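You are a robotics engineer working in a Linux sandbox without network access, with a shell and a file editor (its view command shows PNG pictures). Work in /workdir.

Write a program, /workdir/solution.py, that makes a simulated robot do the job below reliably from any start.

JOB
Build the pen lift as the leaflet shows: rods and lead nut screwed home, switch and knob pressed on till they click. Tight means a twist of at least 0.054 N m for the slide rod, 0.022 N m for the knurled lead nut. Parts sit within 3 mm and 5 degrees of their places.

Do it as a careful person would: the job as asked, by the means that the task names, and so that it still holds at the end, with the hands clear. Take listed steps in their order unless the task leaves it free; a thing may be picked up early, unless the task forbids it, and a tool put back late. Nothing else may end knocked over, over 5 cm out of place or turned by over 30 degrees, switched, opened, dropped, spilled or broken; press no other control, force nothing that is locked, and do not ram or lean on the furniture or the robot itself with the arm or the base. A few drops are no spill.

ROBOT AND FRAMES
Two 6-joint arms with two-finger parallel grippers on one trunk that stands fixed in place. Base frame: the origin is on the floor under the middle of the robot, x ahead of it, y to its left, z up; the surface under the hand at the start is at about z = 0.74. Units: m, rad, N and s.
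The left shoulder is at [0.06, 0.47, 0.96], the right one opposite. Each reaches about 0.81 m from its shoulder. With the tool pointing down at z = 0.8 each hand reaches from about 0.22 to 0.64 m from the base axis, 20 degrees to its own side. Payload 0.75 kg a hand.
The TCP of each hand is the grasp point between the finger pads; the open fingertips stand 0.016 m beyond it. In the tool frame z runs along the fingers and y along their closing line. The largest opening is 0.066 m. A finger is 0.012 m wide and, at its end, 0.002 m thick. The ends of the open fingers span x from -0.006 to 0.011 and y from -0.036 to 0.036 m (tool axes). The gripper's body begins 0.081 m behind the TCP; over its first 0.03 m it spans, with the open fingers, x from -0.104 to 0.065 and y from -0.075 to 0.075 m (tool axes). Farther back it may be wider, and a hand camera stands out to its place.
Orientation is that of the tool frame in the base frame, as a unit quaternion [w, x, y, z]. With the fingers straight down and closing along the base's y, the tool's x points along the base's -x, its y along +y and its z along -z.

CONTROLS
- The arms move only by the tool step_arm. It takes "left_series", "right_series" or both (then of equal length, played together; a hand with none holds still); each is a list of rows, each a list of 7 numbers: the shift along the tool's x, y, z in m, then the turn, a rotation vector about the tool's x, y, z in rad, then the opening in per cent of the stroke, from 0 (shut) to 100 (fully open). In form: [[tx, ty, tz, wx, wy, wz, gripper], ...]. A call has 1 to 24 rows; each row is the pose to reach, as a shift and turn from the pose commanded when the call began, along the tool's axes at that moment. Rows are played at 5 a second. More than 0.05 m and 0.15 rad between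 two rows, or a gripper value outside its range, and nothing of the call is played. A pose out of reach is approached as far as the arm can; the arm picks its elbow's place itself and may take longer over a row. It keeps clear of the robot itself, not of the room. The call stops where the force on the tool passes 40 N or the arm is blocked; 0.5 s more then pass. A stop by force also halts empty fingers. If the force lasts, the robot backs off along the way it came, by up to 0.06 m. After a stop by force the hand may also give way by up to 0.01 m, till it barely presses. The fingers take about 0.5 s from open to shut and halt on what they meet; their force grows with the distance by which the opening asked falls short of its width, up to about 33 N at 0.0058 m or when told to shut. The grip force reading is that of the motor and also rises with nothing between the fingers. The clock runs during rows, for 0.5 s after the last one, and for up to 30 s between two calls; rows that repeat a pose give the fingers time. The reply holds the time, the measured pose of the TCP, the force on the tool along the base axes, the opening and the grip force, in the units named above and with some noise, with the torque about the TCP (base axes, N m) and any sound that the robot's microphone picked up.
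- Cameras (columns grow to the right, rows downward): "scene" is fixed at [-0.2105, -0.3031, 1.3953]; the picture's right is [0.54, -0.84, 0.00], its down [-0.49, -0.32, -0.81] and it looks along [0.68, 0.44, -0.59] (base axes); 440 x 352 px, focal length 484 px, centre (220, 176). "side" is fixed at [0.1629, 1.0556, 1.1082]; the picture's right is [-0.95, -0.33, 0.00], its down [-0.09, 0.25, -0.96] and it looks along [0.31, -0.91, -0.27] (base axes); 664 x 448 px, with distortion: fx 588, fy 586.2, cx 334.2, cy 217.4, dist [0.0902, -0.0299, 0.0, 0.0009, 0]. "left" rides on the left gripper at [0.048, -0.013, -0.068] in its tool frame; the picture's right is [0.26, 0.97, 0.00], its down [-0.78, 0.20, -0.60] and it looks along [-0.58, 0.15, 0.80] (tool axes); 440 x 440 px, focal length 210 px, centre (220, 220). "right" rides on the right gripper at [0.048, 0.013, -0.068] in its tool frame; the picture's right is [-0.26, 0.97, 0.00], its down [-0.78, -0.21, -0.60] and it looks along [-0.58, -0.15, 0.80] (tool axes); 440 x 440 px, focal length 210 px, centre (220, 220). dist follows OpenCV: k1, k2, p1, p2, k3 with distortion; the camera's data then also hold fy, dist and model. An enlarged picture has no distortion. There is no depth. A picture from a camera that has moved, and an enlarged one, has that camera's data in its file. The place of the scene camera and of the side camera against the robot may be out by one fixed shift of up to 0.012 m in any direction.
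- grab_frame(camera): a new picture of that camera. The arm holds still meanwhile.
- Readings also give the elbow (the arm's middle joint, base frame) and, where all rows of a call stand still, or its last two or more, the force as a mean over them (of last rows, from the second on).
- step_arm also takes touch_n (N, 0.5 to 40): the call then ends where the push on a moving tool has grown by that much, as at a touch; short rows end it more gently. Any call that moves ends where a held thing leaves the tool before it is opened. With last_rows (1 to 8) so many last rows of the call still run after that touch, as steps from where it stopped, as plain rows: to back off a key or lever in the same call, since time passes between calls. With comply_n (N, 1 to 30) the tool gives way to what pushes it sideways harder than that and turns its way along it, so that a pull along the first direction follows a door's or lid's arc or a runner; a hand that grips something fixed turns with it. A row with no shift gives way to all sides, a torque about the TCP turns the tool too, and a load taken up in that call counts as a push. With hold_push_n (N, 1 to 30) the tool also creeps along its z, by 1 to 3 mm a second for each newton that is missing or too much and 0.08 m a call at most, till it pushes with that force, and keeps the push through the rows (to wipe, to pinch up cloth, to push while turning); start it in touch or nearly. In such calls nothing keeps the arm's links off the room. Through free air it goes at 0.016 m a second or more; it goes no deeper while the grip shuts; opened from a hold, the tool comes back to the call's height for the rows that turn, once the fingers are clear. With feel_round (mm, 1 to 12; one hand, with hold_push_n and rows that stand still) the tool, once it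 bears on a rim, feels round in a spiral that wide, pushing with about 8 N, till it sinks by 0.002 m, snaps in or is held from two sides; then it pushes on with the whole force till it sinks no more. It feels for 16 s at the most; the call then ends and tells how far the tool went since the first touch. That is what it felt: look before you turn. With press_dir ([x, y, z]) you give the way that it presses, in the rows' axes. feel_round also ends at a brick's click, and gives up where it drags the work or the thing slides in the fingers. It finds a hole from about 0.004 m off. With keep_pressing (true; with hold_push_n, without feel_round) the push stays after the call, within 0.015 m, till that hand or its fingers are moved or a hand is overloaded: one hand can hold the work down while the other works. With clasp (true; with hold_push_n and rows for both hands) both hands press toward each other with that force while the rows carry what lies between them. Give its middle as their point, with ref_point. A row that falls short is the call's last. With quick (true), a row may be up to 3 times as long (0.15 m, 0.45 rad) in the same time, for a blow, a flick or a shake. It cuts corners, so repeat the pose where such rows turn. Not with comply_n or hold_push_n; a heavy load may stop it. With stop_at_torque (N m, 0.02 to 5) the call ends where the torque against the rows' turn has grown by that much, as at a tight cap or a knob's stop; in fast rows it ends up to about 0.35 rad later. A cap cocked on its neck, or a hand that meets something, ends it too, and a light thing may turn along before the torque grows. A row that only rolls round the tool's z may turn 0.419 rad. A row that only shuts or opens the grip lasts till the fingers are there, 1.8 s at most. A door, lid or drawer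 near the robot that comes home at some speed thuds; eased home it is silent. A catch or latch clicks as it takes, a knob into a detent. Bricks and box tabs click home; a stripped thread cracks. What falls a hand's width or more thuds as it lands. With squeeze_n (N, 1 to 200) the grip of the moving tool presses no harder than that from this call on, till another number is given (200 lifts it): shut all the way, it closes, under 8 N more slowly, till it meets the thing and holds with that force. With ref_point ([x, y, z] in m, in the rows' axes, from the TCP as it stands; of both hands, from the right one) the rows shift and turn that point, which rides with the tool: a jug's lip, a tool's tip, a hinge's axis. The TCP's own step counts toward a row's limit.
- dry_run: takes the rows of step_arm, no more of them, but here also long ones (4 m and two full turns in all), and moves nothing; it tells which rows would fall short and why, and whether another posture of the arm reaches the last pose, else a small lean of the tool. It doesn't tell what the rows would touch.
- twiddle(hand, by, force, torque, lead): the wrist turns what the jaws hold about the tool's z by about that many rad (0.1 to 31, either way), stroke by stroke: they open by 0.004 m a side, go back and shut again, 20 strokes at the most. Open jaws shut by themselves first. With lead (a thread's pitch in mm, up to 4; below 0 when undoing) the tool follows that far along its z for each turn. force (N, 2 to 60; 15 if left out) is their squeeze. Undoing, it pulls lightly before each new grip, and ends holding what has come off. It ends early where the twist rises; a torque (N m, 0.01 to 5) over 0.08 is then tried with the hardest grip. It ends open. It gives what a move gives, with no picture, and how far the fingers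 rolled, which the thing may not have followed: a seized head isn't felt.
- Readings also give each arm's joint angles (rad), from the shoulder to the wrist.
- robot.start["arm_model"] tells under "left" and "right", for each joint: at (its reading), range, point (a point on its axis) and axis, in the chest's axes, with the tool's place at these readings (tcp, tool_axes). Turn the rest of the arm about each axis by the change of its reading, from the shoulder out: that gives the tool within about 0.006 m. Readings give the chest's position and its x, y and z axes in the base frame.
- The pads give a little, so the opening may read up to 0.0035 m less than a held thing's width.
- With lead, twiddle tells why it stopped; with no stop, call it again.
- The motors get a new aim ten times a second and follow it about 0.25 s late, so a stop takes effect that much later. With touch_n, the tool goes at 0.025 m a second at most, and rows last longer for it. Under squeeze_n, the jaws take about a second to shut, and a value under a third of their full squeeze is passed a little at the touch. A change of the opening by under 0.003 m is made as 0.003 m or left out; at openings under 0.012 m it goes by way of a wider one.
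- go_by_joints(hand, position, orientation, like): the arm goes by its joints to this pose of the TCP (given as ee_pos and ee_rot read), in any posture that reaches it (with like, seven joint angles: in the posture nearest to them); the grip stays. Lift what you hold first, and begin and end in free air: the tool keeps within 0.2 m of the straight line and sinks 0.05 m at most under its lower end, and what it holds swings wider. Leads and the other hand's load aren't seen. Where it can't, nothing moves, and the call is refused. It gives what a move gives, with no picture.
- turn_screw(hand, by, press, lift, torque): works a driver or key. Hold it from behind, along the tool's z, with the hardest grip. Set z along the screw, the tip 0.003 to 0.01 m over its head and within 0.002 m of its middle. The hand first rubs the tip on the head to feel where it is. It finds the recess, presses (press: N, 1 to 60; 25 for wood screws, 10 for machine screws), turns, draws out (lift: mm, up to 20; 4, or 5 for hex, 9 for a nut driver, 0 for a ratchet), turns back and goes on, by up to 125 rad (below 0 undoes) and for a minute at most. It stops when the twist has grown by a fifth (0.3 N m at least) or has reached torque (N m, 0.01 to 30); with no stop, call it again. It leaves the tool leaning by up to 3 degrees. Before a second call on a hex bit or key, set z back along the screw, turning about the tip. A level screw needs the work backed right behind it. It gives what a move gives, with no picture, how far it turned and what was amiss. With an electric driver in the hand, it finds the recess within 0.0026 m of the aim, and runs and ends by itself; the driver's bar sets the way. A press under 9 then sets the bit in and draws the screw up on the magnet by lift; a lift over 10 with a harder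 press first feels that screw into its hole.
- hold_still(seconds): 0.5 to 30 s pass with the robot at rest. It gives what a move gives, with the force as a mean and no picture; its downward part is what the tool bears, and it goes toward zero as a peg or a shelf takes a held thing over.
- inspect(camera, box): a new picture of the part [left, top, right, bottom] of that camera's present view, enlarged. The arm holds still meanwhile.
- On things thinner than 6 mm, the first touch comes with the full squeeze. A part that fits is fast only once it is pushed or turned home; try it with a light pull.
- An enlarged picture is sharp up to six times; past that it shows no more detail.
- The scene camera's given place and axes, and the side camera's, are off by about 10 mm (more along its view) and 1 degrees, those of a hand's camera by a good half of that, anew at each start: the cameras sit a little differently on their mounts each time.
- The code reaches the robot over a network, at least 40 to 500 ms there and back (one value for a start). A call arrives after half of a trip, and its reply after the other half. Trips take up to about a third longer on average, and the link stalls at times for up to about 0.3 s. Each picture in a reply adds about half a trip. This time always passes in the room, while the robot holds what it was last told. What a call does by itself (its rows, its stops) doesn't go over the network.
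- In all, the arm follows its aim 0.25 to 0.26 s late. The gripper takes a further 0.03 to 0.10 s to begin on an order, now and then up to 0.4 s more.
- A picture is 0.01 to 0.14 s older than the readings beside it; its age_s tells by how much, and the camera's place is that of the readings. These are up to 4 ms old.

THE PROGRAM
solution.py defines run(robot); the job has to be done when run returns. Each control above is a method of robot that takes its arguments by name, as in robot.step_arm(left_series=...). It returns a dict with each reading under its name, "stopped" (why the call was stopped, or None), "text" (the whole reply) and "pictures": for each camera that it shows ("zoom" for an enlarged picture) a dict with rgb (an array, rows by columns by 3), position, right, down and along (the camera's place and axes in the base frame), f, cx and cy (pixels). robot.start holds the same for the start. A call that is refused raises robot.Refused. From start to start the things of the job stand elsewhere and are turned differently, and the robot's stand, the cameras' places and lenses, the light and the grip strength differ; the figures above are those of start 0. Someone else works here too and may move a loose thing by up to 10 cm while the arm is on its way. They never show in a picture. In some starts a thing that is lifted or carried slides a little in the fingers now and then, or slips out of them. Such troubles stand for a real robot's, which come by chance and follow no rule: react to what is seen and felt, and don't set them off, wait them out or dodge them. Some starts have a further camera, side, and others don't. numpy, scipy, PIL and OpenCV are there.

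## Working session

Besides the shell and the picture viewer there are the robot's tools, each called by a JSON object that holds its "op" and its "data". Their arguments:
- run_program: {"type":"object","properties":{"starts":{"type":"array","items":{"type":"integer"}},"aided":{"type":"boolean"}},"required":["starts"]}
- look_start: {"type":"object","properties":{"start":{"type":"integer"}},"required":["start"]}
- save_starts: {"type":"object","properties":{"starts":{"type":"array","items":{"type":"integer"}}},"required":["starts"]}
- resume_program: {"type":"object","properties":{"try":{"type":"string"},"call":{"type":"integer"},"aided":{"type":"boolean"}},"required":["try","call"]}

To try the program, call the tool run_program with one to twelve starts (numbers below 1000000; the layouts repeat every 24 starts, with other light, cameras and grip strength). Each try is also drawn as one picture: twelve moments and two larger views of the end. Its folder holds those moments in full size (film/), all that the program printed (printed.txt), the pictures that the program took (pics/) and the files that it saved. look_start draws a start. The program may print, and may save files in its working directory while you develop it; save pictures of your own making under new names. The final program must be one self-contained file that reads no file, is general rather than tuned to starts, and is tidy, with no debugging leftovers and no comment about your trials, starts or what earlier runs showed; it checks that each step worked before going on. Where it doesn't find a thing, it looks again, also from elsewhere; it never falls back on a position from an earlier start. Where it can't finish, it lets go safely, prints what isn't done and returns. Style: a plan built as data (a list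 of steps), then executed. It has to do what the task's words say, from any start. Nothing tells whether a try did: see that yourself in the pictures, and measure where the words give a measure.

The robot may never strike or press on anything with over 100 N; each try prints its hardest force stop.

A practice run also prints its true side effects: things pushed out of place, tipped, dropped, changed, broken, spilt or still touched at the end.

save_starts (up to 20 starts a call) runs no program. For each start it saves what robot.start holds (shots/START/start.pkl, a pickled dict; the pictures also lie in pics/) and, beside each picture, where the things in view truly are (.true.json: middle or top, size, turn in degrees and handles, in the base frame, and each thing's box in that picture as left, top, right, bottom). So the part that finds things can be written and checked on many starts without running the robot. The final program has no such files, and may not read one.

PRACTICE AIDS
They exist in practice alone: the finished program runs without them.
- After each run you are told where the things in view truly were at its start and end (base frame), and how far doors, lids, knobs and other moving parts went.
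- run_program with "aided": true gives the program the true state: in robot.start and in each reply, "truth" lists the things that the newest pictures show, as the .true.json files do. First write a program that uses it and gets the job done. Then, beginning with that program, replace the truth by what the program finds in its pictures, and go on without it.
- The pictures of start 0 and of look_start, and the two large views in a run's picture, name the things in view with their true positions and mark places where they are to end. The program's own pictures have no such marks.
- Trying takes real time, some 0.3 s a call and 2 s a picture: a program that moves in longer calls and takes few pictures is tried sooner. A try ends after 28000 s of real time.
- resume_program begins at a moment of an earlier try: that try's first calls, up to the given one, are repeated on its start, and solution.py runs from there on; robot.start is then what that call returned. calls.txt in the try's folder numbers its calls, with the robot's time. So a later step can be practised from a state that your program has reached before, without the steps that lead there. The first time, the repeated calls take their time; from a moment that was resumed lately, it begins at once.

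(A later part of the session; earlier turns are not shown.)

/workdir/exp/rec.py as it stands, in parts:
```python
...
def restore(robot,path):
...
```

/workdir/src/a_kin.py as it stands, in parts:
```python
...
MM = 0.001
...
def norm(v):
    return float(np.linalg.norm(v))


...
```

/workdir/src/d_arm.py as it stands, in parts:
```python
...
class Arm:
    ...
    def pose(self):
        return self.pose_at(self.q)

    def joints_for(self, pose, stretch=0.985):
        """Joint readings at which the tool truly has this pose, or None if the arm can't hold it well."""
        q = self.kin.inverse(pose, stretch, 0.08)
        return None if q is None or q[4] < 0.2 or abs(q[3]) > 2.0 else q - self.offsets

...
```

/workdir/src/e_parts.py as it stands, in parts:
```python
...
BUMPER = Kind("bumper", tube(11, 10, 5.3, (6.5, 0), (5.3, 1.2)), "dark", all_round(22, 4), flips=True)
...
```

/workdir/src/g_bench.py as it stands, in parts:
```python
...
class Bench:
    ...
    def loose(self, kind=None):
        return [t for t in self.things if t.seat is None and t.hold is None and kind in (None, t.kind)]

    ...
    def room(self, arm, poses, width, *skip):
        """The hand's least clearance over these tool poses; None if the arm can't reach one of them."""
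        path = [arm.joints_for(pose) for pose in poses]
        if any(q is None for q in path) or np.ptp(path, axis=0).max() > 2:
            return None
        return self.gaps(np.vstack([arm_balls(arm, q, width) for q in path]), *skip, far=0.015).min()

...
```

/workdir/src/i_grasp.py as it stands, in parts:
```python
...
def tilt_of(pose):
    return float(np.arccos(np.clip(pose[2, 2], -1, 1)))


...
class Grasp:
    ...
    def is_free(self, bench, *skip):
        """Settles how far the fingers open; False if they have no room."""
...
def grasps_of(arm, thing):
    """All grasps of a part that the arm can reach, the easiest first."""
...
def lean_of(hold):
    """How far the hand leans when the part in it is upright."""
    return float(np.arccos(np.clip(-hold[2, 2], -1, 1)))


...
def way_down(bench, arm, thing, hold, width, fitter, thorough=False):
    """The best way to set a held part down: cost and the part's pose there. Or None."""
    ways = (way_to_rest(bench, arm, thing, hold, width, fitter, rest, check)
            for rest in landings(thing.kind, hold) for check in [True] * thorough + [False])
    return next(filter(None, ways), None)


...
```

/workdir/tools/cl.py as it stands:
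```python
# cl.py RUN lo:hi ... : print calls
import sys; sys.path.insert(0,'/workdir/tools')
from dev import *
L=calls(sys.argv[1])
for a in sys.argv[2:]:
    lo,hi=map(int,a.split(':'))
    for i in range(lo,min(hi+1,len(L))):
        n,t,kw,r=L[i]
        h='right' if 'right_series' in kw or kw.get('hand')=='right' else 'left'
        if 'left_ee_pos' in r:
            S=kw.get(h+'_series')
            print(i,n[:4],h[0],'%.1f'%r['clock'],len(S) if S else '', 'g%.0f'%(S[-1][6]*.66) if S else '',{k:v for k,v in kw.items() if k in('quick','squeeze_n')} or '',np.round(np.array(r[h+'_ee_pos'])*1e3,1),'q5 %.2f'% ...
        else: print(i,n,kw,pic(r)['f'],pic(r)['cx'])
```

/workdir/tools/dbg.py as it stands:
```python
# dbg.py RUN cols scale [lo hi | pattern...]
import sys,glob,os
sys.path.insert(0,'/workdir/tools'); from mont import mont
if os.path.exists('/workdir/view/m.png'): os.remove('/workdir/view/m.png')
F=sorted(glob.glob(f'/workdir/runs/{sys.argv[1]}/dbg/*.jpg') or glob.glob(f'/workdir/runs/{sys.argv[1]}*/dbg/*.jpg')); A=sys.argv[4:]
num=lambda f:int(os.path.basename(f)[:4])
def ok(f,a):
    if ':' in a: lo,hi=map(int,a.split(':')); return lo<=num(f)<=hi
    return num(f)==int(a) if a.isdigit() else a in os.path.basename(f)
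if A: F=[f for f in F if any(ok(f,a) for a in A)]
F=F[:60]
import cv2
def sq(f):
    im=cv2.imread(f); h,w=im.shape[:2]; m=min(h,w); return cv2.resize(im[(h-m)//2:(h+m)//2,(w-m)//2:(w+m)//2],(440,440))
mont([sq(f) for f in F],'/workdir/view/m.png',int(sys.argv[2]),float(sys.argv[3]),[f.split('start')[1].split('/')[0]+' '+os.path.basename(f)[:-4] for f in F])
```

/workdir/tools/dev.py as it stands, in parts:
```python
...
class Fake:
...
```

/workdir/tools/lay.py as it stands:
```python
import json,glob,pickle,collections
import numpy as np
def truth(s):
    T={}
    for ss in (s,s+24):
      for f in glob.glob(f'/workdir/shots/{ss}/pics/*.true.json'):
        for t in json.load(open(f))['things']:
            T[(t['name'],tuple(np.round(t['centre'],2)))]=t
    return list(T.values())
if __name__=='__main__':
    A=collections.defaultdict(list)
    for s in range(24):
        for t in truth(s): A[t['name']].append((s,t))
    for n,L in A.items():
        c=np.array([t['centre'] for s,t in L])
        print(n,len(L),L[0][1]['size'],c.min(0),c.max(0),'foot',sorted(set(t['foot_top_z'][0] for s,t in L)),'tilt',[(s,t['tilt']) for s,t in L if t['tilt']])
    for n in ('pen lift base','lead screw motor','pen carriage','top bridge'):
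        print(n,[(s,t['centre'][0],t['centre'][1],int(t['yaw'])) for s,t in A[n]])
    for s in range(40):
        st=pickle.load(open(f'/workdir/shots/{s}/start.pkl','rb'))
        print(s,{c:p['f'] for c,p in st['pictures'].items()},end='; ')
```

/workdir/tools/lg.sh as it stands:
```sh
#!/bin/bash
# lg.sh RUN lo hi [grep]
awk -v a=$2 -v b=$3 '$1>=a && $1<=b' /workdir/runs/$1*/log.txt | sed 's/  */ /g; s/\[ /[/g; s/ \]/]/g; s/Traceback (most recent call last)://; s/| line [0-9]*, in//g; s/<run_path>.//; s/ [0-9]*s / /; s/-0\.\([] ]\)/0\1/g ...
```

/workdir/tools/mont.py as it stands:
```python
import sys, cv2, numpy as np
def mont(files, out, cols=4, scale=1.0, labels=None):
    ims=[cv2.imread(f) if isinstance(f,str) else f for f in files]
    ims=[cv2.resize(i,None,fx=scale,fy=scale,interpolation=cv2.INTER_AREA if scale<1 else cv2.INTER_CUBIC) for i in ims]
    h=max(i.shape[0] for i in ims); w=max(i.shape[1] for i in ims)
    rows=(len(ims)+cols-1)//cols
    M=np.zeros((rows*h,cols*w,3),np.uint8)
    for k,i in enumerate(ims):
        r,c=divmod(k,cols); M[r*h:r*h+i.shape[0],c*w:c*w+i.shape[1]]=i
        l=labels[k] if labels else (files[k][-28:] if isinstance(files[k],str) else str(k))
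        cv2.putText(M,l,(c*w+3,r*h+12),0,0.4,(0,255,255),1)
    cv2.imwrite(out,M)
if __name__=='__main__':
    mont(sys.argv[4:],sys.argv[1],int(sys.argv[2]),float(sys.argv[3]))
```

{"op": "run_program", "data": {"starts": [97,99,100,103]}}

```text
start 97: the program ran to its end; ended at 2437 s after 1248 calls; force stops 12, the hardest at 40 N; side effects: none; picture: runs/030_start97/film.png
truly, at the start (base frame, m): pen lift base middle [0.424, 0.192, 0.755], turned -86.0 degrees; lead screw motor middle [0.659, 0.515, 0.817], turned 16.0 degrees; pen carriage middle [0.327, 0.399, 0.759], turned -92.0 degrees; stop sleeve middle [0.527, 0.448, 0.757], turned -16.0 degrees; linear bearing middle [0.452, 0.07, 0.754], turned 110.0 degrees; rubber bumper middle [0.558, 0.236, 0.745], turned -101.0 degrees; stop sleeve middle [0.399, 0.429, 0.766], turned -92.0 degrees; linear bearing middle [0.328, -0.16, 0.763], turned -135.0 degrees; rubber bumper middle [0.42, -0.05, 0.754], turned -90.0 degrees; top bridge middle [0.388, -0.227, 0.746], turned -174.0 degrees; red-sealed bearing middle [0.42, -0.106, 0.758], turned -90.0 degrees; plotter pen middle [0.4, 0.342, 0.803], turned -92.0 degrees; copper pen weight middle [0.57, -0.116, 0.747], turned 139.0 degrees; slide rod middle [0.466, 0.407, 0.81], turned -92.0 degrees; slide rod middle [0.464, 0.342, 0.81], turned -92.0 degrees; knurled lead nut middle [0.31, -0.05, 0.757], turned -76.0 degrees
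truly, at the end (base frame, m): pen lift base middle [0.415, 0.192, 0.755], turned -88.0 degrees; lead screw motor middle [0.425, 0.193, 0.831], turned -88.0 degrees; pen carriage middle [0.405, 0.192, 0.814], turned -88.0 degrees; stop sleeve middle [0.426, 0.141, 0.787], turned -40.0 degrees; linear bearing middle [0.427, 0.141, 0.822], turned 129.0 degrees; rubber bumper middle [0.426, 0.141, 0.842], turned -25.0 degrees; stop sleeve middle [0.423, 0.244, 0.787], turned 96.0 degrees; linear bearing middle [0.423, 0.244, 0.822], turned -74.0 degrees; rubber bumper middle [0.423, 0.245, 0.842], turned -65.0 degrees; top bridge middle [0.425, 0.193, 0.881], turned -88.0 degrees; red-sealed bearing middle [0.425, 0.193, 0.886], turned 125.0 degrees; plotter pen middle [0.399, 0.342, 0.803], turned -92.0 degrees; copper pen weight middle [0.57, -0.116, 0.747], turned 139.0 degrees; slide rod middle [0.427, 0.141, 0.824], turned 90.0 degrees; slide rod middle [0.423, 0.245, 0.824], turned 112.0 degrees; knurled lead nut middle [0.425, 0.193, 0.828], turned -113.0 degrees
Step 2: the motor is in place.
Trying again: the left arm can't reach there.
Step 3: the slide rod is in place.
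Step 3: the slide rod is in place.
Step 4: the stop sleeve is in place.
Step 4: the stop sleeve is in place.
Step 5: the carriage is in place.
Step 6: the linear bearing is in place.
Step 6: the linear bearing is in place.
Step 7: the lead nut is in place.
Step 7: the switch is in place.
Step 8: the bumper is in place.
Step 8: the bumper is in place.
Step 9: the bridge is in place.
Step 10: the red bearing is in place.
Stopping: it takes too many moves. Not fitted: knob, pen, weight.

start 99: the program ran to its end; ended at 1680 s after 882 calls; force stops 0; side effects: none; picture: runs/030_start99/film.png
truly, at the start (base frame, m): pen lift base middle [0.472, 0.175, 0.755], turned -123.0 degrees; lead screw motor middle [0.375, 0.579, 0.817], turned 88.0 degrees; pen carriage middle [0.379, 0.468, 0.759], turned -87.0 degrees; stop sleeve middle [0.365, 0.371, 0.766], turned 63.0 degrees; linear bearing middle [0.331, -0.256, 0.754], turned 1.0 degrees; rubber bumper middle [0.646, -0.144, 0.745], turned 26.0 degrees; stop sleeve middle [0.461, 0.421, 0.766], turned -90.0 degrees; linear bearing middle [0.302, 0.085, 0.754], turned 153.0 degrees; rubber bumper middle [0.47, -0.05, 0.754], turned -90.0 degrees; top bridge middle [0.377, -0.08, 0.763], turned 92.0 degrees; red-sealed bearing middle [0.47, -0.106, 0.758], turned -90.0 degrees; plotter pen middle [0.465, 0.334, 0.803], turned -90.0 degrees; copper pen weight middle [0.548, 0.03, 0.756], turned -21.0 degrees; slide rod middle [0.529, 0.401, 0.81], turned -90.0 degrees; slide rod middle [0.529, 0.336, 0.81], turned -90.0 degrees; knurled lead nut middle [0.539, -0.251, 0.748], turned 86.0 degrees
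truly, at the end (base frame, m): pen lift base middle [0.471, 0.176, 0.755], turned -122.0 degrees; lead screw motor middle [0.48, 0.17, 0.831], turned -123.0 degrees; pen carriage middle [0.462, 0.182, 0.814], turned -122.0 degrees; stop sleeve middle [0.452, 0.127, 0.787], turned -63.0 degrees; linear bearing middle [0.507, 0.215, 0.823], turned 58.0 degrees; rubber bumper middle [0.508, 0.215, 0.842], turned 90.0 degrees; stop sleeve middle [0.508, 0.214, 0.787], turned 103.0 degrees; linear bearing middle [0.452, 0.127, 0.823], turned -40.0 degrees; rubber bumper middle [0.452, 0.127, 0.842], turned -65.0 degrees; top bridge middle [0.48, 0.171, 0.881], turned -122.0 degrees; red-sealed bearing middle [0.48, 0.17, 0.886], turned -66.0 degrees; plotter pen middle [0.444, 0.193, 0.812], turned -32.0 degrees; copper pen weight middle [0.445, 0.194, 0.833], turned -29.0 degrees; slide rod middle [0.508, 0.214, 0.824], turned 102.0 degrees; slide rod middle [0.452, 0.127, 0.824], turned 102.0 degrees; knurled lead nut middle [0.48, 0.17, 0.828], turned -65.0 degrees
Step 2: the motor is in place.
Step 3: the slide rod is in place.
Step 3: the slide rod is in place.
Step 4: the stop sleeve is in place.
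Step 4: the stop sleeve is in place.
Step 5: the carriage is in place.
Step 6: the linear bearing is in place.
Step 6: the linear bearing is in place.
Trying again: the lead nut is not where it was.
Step 7: the lead nut is in place.
Step 7: the switch is in place.
Step 8: the bumper is in place.
Step 8: the bumper is in place.
Step 9: the bridge is in place.
Step 10: the red bearing is in place.
Step 11: the knob is in place.
Step 12: the pen is in place.
Step 13: the weight is in place.

start 100: the program ran to its end; ended at 1828 s after 966 calls; force stops 0; side effects: none; picture: runs/030_start100/film.png
truly, at the start (base frame, m): pen lift base middle [0.512, 0.207, 0.755], turned -88.0 degrees; lead screw motor middle [0.465, 0.615, 0.817], turned -58.0 degrees; pen carriage middle [0.37, 0.434, 0.759], turned -92.0 degrees; stop sleeve middle [0.602, 0.421, 0.757], turned 72.0 degrees; linear bearing middle [0.301, -0.168, 0.754], turned -131.0 degrees; rubber bumper middle [0.604, -0.002, 0.745], turned -7.0 degrees; stop sleeve middle [0.441, 0.465, 0.766], turned -92.0 degrees; linear bearing middle [0.306, 0.154, 0.754], turned -172.0 degrees; rubber bumper middle [0.47, 0.0, 0.754], turned -90.0 degrees; top bridge middle [0.405, 0.07, 0.76], turned -90.0 degrees; red-sealed bearing middle [0.47, -0.056, 0.758], turned -90.0 degrees; plotter pen middle [0.443, 0.378, 0.803], turned -92.0 degrees; copper pen weight middle [0.342, -0.081, 0.756], turned -7.0 degrees; slide rod middle [0.509, 0.443, 0.81], turned -92.0 degrees; slide rod middle [0.507, 0.378, 0.81], turned -92.0 degrees; knurled lead nut middle [0.621, -0.151, 0.748], turned 65.0 degrees
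truly, at the end (base frame, m): pen lift base middle [0.509, 0.209, 0.755], turned -88.0 degrees; lead screw motor middle [0.519, 0.209, 0.831], turned -89.0 degrees; pen carriage middle [0.498, 0.209, 0.814], turned -88.0 degrees; stop sleeve middle [0.521, 0.157, 0.787], turned 92.0 degrees; linear bearing middle [0.517, 0.261, 0.822], turned -78.0 degrees; rubber bumper middle [0.604, -0.002, 0.745], turned -7.0 degrees; stop sleeve middle [0.517, 0.26, 0.787], turned 94.0 degrees; linear bearing middle [0.521, 0.157, 0.822], turned -142.0 degrees; rubber bumper middle [0.52, 0.157, 0.842], turned -47.0 degrees; top bridge middle [0.405, 0.07, 0.76], turned -90.0 degrees; red-sealed bearing middle [0.47, -0.056, 0.758], turned -90.0 degrees; plotter pen middle [0.443, 0.378, 0.803], turned -92.0 degrees; copper pen weight middle [0.342, -0.081, 0.756], turned -7.0 degrees; slide rod middle [0.517, 0.261, 0.824], turned 113.0 degrees; slide rod middle [0.521, 0.157, 0.824], turned 103.0 degrees; knurled lead nut middle [0.519, 0.209, 0.828], turned -139.0 degrees
Step 2: the motor is in place.
Step 3: the slide rod is in place.
Step 3: the slide rod is in place.
Step 4: the stop sleeve is in place.
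Step 4: the stop sleeve is in place.
Trying again: the left arm was stopped: stopped in row 9 (left hand): the held thing left the tool; the commanded pose is now the measured one.
Step 5: the carriage is in place.
Step 6: the linear bearing is in place.
Step 6: the linear bearing is in place.
Step 7: the lead nut is in place.
Step 7: the switch is in place.
Step 8: the bumper is in place.
Trying again: there is no room to take the bumper.
Trying again: there is no room to take the bumper.
Trying again: there is no room to take the bumper.
Trying again: there is no room to take the bumper.
Trying again: there is no room to take the bumper.
Trying again: there is no room to take the bumper.
Trying again: there is no room to take the bumper.
Trying again: there is no room to take the bumper.
Trying again: there is no room to take the bumper.
Trying again: there is no room to take the bumper.
Trying again: there is no room to take the bumper.
Trying again: there is no room to take the bumper.
Trying again: there is no room to take the bumper.
Trying again: there is no room to take the bumper.
Stopping: there is no room to take the bumper. Not fitted: bumper, bridge, red bearing, knob, pen, weight.

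start 103: the program ran to its end; ended at 2750 s after 1248 calls; force stops 12, the hardest at 42 N; side effects: none; picture: runs/030_start103/film.png
truly, at the start (base frame, m): pen lift base middle [0.49, 0.182, 0.755], turned -83.0 degrees; lead screw motor middle [0.604, 0.54, 0.817], turned -116.0 degrees; pen carriage middle [0.362, 0.418, 0.759], turned 73.0 degrees; stop sleeve middle [0.596, 0.231, 0.757], turned -43.0 degrees; linear bearing middle [0.558, -0.062, 0.763], turned -101.0 degrees; rubber bumper middle [0.59, 0.026, 0.745], turned 101.0 degrees; stop sleeve middle [0.437, 0.427, 0.766], turned -91.0 degrees; linear bearing middle [0.599, 0.09, 0.754], turned 109.0 degrees; rubber bumper middle [0.47, -0.05, 0.754], turned -90.0 degrees; top bridge middle [0.386, 0.011, 0.762], turned 113.0 degrees; red-sealed bearing middle [0.47, -0.106, 0.758], turned -90.0 degrees; plotter pen middle [0.44, 0.34, 0.803], turned -91.0 degrees; copper pen weight middle [0.659, -0.169, 0.747], turned -77.0 degrees; slide rod middle [0.505, 0.406, 0.81], turned -91.0 degrees; slide rod middle [0.504, 0.341, 0.81], turned -91.0 degrees; knurled lead nut middle [0.618, -0.12, 0.748], turned -111.0 degrees
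truly, at the end (base frame, m): pen lift base middle [0.488, 0.182, 0.755], turned -82.0 degrees; lead screw motor middle [0.498, 0.184, 0.831], turned -83.0 degrees; pen carriage middle [0.477, 0.18, 0.814], turned -82.0 degrees; stop sleeve middle [0.491, 0.235, 0.787], turned -146.0 degrees; linear bearing middle [0.491, 0.235, 0.822], turned -70.0 degrees; rubber bumper middle [0.505, 0.132, 0.842], turned 34.0 degrees; stop sleeve middle [0.505, 0.132, 0.787], turned 73.0 degrees; linear bearing middle [0.505, 0.132, 0.822], turned 19.0 degrees; rubber bumper middle [0.491, 0.235, 0.842], turned -46.0 degrees; top bridge middle [0.498, 0.184, 0.881], turned -82.0 degrees; red-sealed bearing middle [0.498, 0.184, 0.886], turned -115.0 degrees; plotter pen middle [0.44, 0.34, 0.803], turned -91.0 degrees; copper pen weight middle [0.659, -0.169, 0.747], turned -77.0 degrees; slide rod middle [0.491, 0.235, 0.824], turned 119.0 degrees; slide rod middle [0.505, 0.132, 0.824], turned 97.0 degrees; knurled lead nut middle [0.498, 0.184, 0.828], turned -70.0 degrees
Step 2: the motor is in place.
Step 3: the slide rod is in place.
Step 3: the slide rod is in place.
Step 4: the stop sleeve is in place.
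Step 4: the stop sleeve is in place.
Step 5: the carriage is in place.
Step 6: the linear bearing is in place.
Step 6: the linear bearing is in place.
Step 7: the lead nut is in place.
Step 7: the switch is in place.
Step 8: the bumper is in place.
Step 8: the bumper is in place.
Trying again: the bridge does not go in.
Trying again: the bridge does not go in.
Step 9: the bridge is in place.
Trying again: the right hand is held up by something.
Step 10: the red bearing is in place.
Stopping: it takes too many moves. Not fitted: knob, pen, weight.
```

```bash
cd /workdir; for s in 97 99 103; do echo == $s; n=$(grep -m1 "SAVED 14" runs/030_start$s/log.txt | cut -d' ' -f1); W=130 tools/lg.sh 030_start$s $n $((n+90)) | grep -E "knob|press|again|stopped|wigg|enter" | tail -n +5 | head -34; done
```

```text
== 97
833 == pick knob left cost 0.01 lean 0.00 tilt 0.00
838 hover knob sup 0.57 n 235 [1.1 1.5 3] [0.2 -0.1 0]
844 held knob sup 0.58 n 171 [0.6 -0.1 -0.2] [-0.4 0.2 0]
846 held knob sup 0.63 n 169 [0 0 0] [0 0 0]
847 mouth knob sup 0.66 n 38 [0.1 0.4 0] [0 0 0]
849 entered 12.00 [0.7 -0.1 0.1]
850 wiggled [-0.3 0.8 -4.6]
852 press from 3.70
853 pressed 5.00 [-0.2 0 -0.3] [3.8, -2.9, 13.2]
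854 pressed 8.00 [-0.1 0 -0.4] [2.6, -2.7, 15.2]
855 pressed 11.00 [-0.1 0.1 -0.4] [3.1, -2.5, 18.8]
856 pressed 12.00 [-0.6 0.3 -0.6] [-6.2, 4.2, 14.7]
864 pressed 5.00 [-0.9 0.5 -0.5] [3.4, -3.8, 13.0]
865 pressed 8.00 [-1.2 0.7 -0.7] [-7.7, 4.6, 11.0]
866 pressed 11.00 [-1 0.7 -0.8] [3.2, -3.1, 19.0]
867 pressed 14.00 [-0.7 0.6 -1.6] [-2.8, 0.8, 20.1]
873 placed knob sup 0.69 n 236 [-0.9 0.5 1.9] [-0.1 0.3 0]
873 again 1.85 True
879 press from 1.28
880 pressed 5.00 [-0.1 0 -0.1] [2.3, -1.8, 14.7]
881 pressed 8.00 [-0.2 0 -0.1] [-2.4, 2.1, 12.4]
882 pressed 11.00 [-0.2 0.1 -0.3] [0.7, -0.2, 18.5]
883 pressed 12.00 [-0.3 0.1 -0.4] [1.2, -1.9, 18.6]
890 pressed 5.00 [0.1 -0.4 0] [-0.1, -1.0, 10.9]
891 pressed 8.00 [0 -0.3 -0.1] [0.7, -0.7, 16.8]
892 pressed 11.00 [0 -0.2 -0.2] [7.2, -6.6, 21.6]
893 pressed 14.00 [0.1 0 -0.2] [6.1, -5.5, 27.1]
894 pressed 17.00 [0 -0.1 -0.3] [4.2, -2.5, 28.2]
895 ** step_arm {'stopped': 'stopped in row 4 (left hand): the force on the tool passed its limit at 40 N (the readings are from a
895   press_until_click  play | Trouble: the left arm was stopped: stopped in row 4 (left hand): the force on the tool passed its 
902 placed knob sup 0.68 n 235 [-1.1 0.5 2] [0 0.2 0]
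902 again 1.98 False
== 99
807 == pick knob left cost 0.00 lean 0.00 tilt 0.00
811 hover knob sup 0.59 n 236 [1.9 0 3.2] [-0.1 0 0]
816 held knob sup 0.62 n 172 [0.8 -0.1 0.3] [-0.2 0.4 0]
819 held knob sup 0.68 n 172 [0 0 0] [0 0 0]
820 mouth knob sup 0.45 n 38 [-0.4 -0.6 0] [0 0 0]
822 entered 12.00 [0.5 -0.1 0.8]
823 wiggled [-0.1 1.1 -4.4]
825 press from 3.48
826 pressed 5.00 [-0.1 0.7 -0.2] [0.9, -0.1, 11.6]
827 pressed 8.00 [-0.1 0.7 -0.3] [7.5, -5.2, 17.8]
828 pressed 11.00 [0 0.8 -1.2] [2.9, -0.7, 19.4]
835 placed knob sup 0.66 n 235 [-1.1 1 1.1] [-0.3 -0.4 0]
850 entered 62.00 [-1.2 0.9 -5.9]
852 entered 50.00 [-1.4 0.4 -6.8]
873 entered 40.00 [-0.9 1.8 -4.6]
== 103
856 == pick knob left cost 0.00 lean 0.00 tilt 0.00
860 hover knob sup 0.54 n 235 [0.5 0.3 0.6] [0.2 -0.1 0]
867 held knob sup 0.58 n 169 [-1.4 -0.2 -0.1] [0.1 0.4 0]
869 held knob sup 0.56 n 170 [0 0 0] [0 0 0]
870 mouth knob sup 0.67 n 38 [-0.8 -0.9 0] [0 0 0]
873 entered 12.00 [-0.7 1.3 -4]
875 press from 2.94
876 pressed 5.00 [-0.4 1.3 -0.1] [-7.8, 6.0, 6.8]
877 pressed 8.00 [-0.2 1.4 -0.5] [-0.4, 1.1, 15.5]
878 pressed 11.00 [-0.2 1.4 -1.2] [0.7, -1.5, 19.0]
885 placed knob sup 0.59 n 235 [-1.5 0.2 1.8] [-0.2 -0.1 0]
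885 again 1.83 True
890 press from 1.93
891 pressed 5.00 [0 0.2 -0.1] [4.0, -2.3, 14.6]
892 pressed 8.00 [0 0.1 -0.2] [-2.2, 1.7, 15.3]
893 pressed 11.00 [-0.1 0.2 -0.3] [-10.5, 6.7, 12.5]
894 pressed 12.00 [0 0.4 -0.4] [-1.2, 1.6, 18.9]
903 pressed 5.00 [0.4 0 -0.1] [-7.3, 4.3, 8.2]
904 pressed 8.00 [0.5 0 -0.2] [0.0, 0.6, 16.5]
905 pressed 11.00 [0.5 0 -0.2] [-1.4, 0.5, 19.9]
906 pressed 14.00 [0.7 0.1 -0.3] [1.8, -1.3, 24.0]
907 pressed 17.00 [0.6 0.2 -0.3] [-2.5, 2.9, 25.3]
908 ** step_arm {'stopped': 'stopped in row 4 (left hand): the force on the tool passed its limit at 40 N (the readings are from a
908   press_until_click  play | Trouble: the left arm was stopped: stopped in row 4 (left hand): the force on the tool passed its 
915 placed knob sup 0.60 n 236 [-1.5 0.3 1.8] [-0.2 -0.1 0]
915 again 1.83 False
920 press from 1.94
921 pressed 5.00 [0.2 0 -0.2] [-7.8, 5.0, 7.7]
922 pressed 8.00 [0.3 0.3 -0.2] [-5.5, 4.4, 10.9]
923 pressed 11.00 [0.3 0.2 -0.3] [-3.7, 2.8, 14.2]
924 pressed 12.00 [0.4 0.2 -0.4] [3.4, -2.6, 23.5]
931 pressed 5.00 [0.6 -0.3 -0.2] [12.0, -8.1, 17.0]
932 pressed 8.00 [0.4 0 -0.1] [-4.4, 2.8, 12.2]
```

View /workdir/runs/030_start99/film.png

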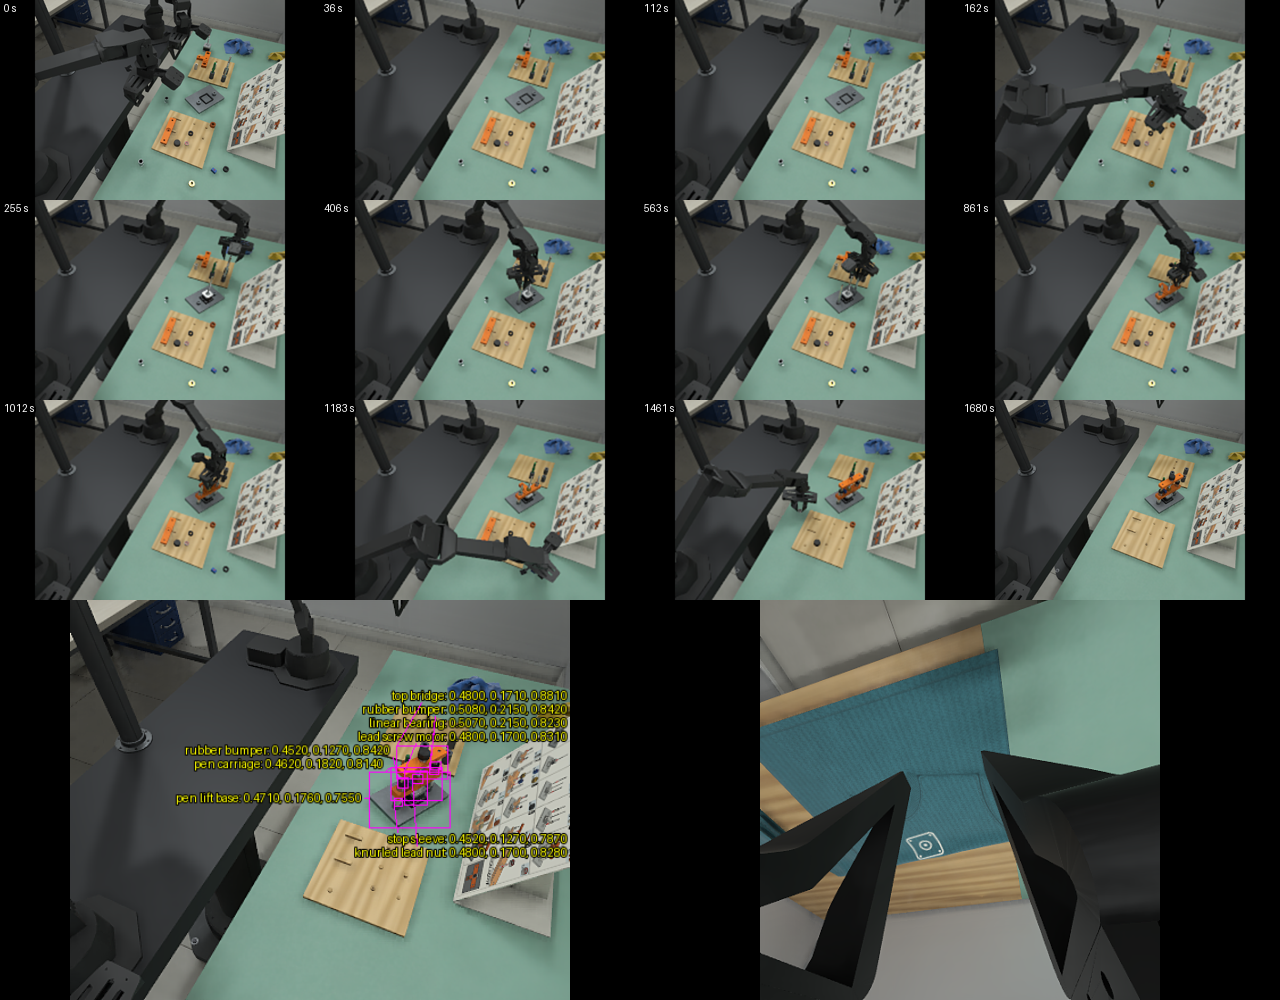

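```bash
cd /workdir; cat > tools/tr.sh <<'E'
#!/bin/bash
# tr.sh RUN before after [pattern] : log lines round each trouble
W=${W:-150} /workdir/tools/lg.sh $1 0 9999 | grep -v -E "turned|drift|SAVED|\*\* " | grep -m ${M:-3} -B$2 -A$3 -E "${4:-Trouble|Refused|Error}"
E
chmod +x tools/tr.sh; M=1 tools/tr.sh 030_start97 3 3; echo; M=1 tools/tr.sh 030_start100 6 12; echo; tools/tr.sh 030_start103 9 6; cat > /tmp/t2.py <<'E'
exec(open('/workdir/tools/dev.py').read())
B=restore(Fake(None),f'runs/030_start100/state_11.pkl'); b=B.bench
t=b.loose(BUMPER)[0]; print(t.middle*1e3,tilt_of(t.pose),b.fixtures[2][1][:3,3])
for a in B.arms:
    G=grasps_of(a,t); print(len(G),sum(g.is_free(b) for g in G),[(round(np.degrees(lean_of(g.hold))),round(1e3*(b.room(a,[g.pose],g.width+6*MM) or -1),1),a.joints_for(g.hover) is not None) for g in G[:12]])
    for g in G:
        if g.is_free(b): print(way_down(b,a,t,g.hold,g.width,B.left))
E
python3 /tmp/t2.py | sed 's/np.float64//g; s/array//'
```

```text
208 over entry [0 -0.2 -1.3]
210 entered 6.50 [1.6 -1.7 1.1]
212 pulled 0.84 7.11 0.75
252   attempt  fit_part  drive_home  screw  sweep  reach | Trouble: the left arm can't reach there
258 front sup 0.61 n 795 [-4.3 -1.7 0.2] [0 0 -2.5]
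260 front sup 0.68 n 734 [-0.3 0.4 0.1] [0 0 0]
261 placed slide rod sup 0.82 n 180 [-0.1 -0.7 0.6] [0.2 0.2 0]

370 down [-0.4 -0.4 -0.7]
375 front sup 0.62 n 904 [-0.1 -0.6 0.3] [0 0 -0.3]
376 placed stop sleeve sup 0.76 n 107 [-0.4 0 -0.3] [0 -0.3 0]
376 == pick carriage left cost 0.42 lean 10.00 tilt 0.00
379 hover carriage sup 0.86 n 238 [0.2 -0.3 -0.4] [-0.1 -0.3 -0.1]
382 gripped [0.2 -0.2 -0.6] 29.00 20.90
383   attempt  fit_part  pick  withdraw  glide  follow  play | Trouble: the left arm was stopped: stopped in row 9 (left hand): the held thing left th
403 found carriage 1.26;
408 found carriage 1.25;
408 == pick carriage left cost 0.42 lean 10.00 tilt 0.00
410 hover carriage sup 0.85 n 238 [-0.2 -0.5 -0.4] [-0.2 -0.4 0]
413 gripped [-0.2 0.2 -0.8] 29.00 21.20
415 holds 0.81 0.81 0.66
415 held carriage sup 0.81 n 218 [-0.4 -0.1 0.5] [1.1 -0.1 -0.3]
417 holds 0.81 0.81 0.80
417 held carriage sup 0.80 n 218 [0 0 0] [0 0 0]
418 whole sup 0.76 n 572 [-1 0 -0.8] [0 0 0.6]
419 mouth carriage sup 0.70 n 38 [-0.1 0.3 0] [0 0 0]
421 over entry [0.3 0 -0.6]

744 held bridge sup 0.77 n 236 [0.2 0 -0.3] [-0.7 0.3 0.2]
747 holds 0.76 0.76 0.71
747 held bridge sup 0.71 n 235 [0 0 0] [0 0 0]
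748 whole sup 0.60 n 919 [-0.3 0.5 1.2] [0 0 0.2]
749 mouth bridge sup 0.47 n 38 [-5.3 -4.3 0] [0 0 0]
751 over entry [0.1 -0.3 0.2]
752 entered 33.00 [1.5 -0.9 -1.9]
753 wiggled [0.3 -2.2 -1.7]
754 wiggled [1.2 -0.5 -1.8]
754   attempt  fit_part  drive_home  slide_in  enter | Trouble: the bridge does not go in
758 holds 0.75 0.75 0.30
758 held bridge sup 0.75 n 241 [-0.1 0.1 -0.1] [0.6 -3.6 -0.1]
759 whole sup 0.61 n 911 [-0.5 0.5 1.5] [0 0 0.3]
760 mouth bridge sup 0.47 n 38 [-4.9 -3.9 0] [0 0 0]
761 over entry [0.3 -0.3 0.7]
762 entered 33.00 [0.5 -0.5 -0.9]
763 wiggled [0.6 -0.3 -0.9]
764 wiggled [0.2 2 -6]
766 entered 10.00 [2 0.5 -0.9]
767 wiggled [1.8 0.3 -0.7]
768 wiggled [1.5 1 -0.7]
768   attempt  fit_part  drive_home  slide_in  enter | Trouble: the bridge does not go in
772 holds 0.75 0.75 0.72
772 held bridge sup 0.72 n 241 [0 0 0] [0 0 0]
773 whole sup 0.62 n 890 [-0.6 0.3 1] [0 0 0.4]
774 mouth bridge sup 0.79 n 38 [-0.6 -0.2 0] [0 0 0]
779 over entry [-0.4 -0.1 -0.6]
780 entered 33.00 [-1.4 0.4 -5.7]
782 entered 10.00 [-0.7 0.7 -6.3]
783 down [0.3 0.5 -0.4]
788 front sup 0.49 n 1203 [-0.2 0.2 0.1] [0 0 0.3]
789 placed bridge sup 0.86 n 256 [0.5 0.2 -0.2] [0 -0.5 -0.1]
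789 == pick red bearing right cost 0.32 lean 0.00 tilt 0.00
793 hover red bearing sup 0.71 n 176 [-1.2 3.1 1] [0.3 -0.4 0]
797   attempt  fit_part  pick  settle | Trouble: the right hand is held up by something
802 front sup 0.57 n 1269 [-0.1 0.3 0.6] [0 0 0.3]
802 == pick red bearing right cost 0.27 lean 0.16 tilt 0.49
805 hover red bearing sup 0.74 n 176 [-0.8 -0.3 0.2] [0.1 0 0]
810 gripped [-0.3 0.4 0.3] 17.90 33.50
812 holds 0.69 0.23 0.16
812 held red bearing sup 0.69 n 131 [0.4 -0.2 -2.7] [-0.5 2.7 0]
[612.3   -3.69 746.17] 0.0 [0.65 0.2  0.75]
0 0 []
0 0 []
```

```bash
cd /workdir; cat > /tmp/t2.py <<'E'
exec(open('/workdir/tools/dev.py').read())
B=restore(Fake(None),f'runs/030_start100/state_11.pkl'); b=B.bench; k=B.left.kin
print(k.upper,k.fore,k.hand,k.low,k.high,k.crank,b.base.pose[:3,3]*1e3,b.level,B.left.offsets*1e3,B.right.offsets*1e3)
R=[]
for s in range(24):
    for t in truth(s):
        c=np.array(t['centre']); d=min(norm(c-a.kin.shoulder) for a in B.arms); R.append((round(d,3),s,t['name'],t['centre']))
for r in sorted(R)[-8:]: print(r)
E
python3 /tmp/t2.py | sed 's/np.float64//g; s/array//'; python3 tools/cl.py 030_start103 793:798; python3 tools/dbg.py 030_start103 4 0.8 749 760 774 812
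```

```text
0.3058857629900418 0.3 0.19971364500203787 [-3.05 -1.82  0.03 -3.05 -1.83 -3.05] [3.05 1.22 3.11 3.05 2.2  3.05] 0.19591108862639367 [518.57 208.4  741.17] 0.7411740612929733 [ 37.93   5.35 -10.77 -91.46 -47.85  36.62] [-12.35  -6.01  -0.01  14.87  -9.62 -56.66]
(0.704, 3, 'rubber bumper', [0.646, -0.144, 0.745])
(0.704, 20, 'rubber bumper', [0.593, 0.064, 0.745])
(0.717, 2, 'linear bearing', [0.698, -0.215, 0.754])
(0.724, 7, 'rubber bumper', [0.59, 0.026, 0.745])
(0.731, 11, 'rubber bumper', [0.623, -0.056, 0.745])
(0.744, 17, 'linear bearing', [0.629, -0.038, 0.754])
(0.746, 2, 'top bridge', [0.631, 0.04, 0.746])
(0.749, 4, 'rubber bumper', [0.604, -0.002, 0.745])
793 inspect {'camera': 'right', 'box': [179, 120, 263, 204]} 1100.6 214.8
794 step r 1753.6 5 g35  [ 472.3 -101.4  779.4] q5 -0.79 w 34.7 0.0 [-4.4, -4.4, 3.2] 0.05 
795 step r 1755.3 4 g35  [ 470.1 -102.8  777.5] q5 -0.79 w 34.7 0.1 [16.6, 16.6, -5.4] -0.04 
796 step r 1757.0 4 g35  [ 471.6 -103.2  766. ] q5 -0.79 w 34.7 0.1 [-14.7, -13.2, 2.0] -0.07 
797 step r 1758.7 4 g35  [ 473.9 -100.   770.8] q5 -0.79 w 34.7 0.1 [17.3, 15.4, -5.4] 0.04 
798 inspect {'camera': 'scene', 'box': [236, 0, 302, 36]} 2553.9 -106.7
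```

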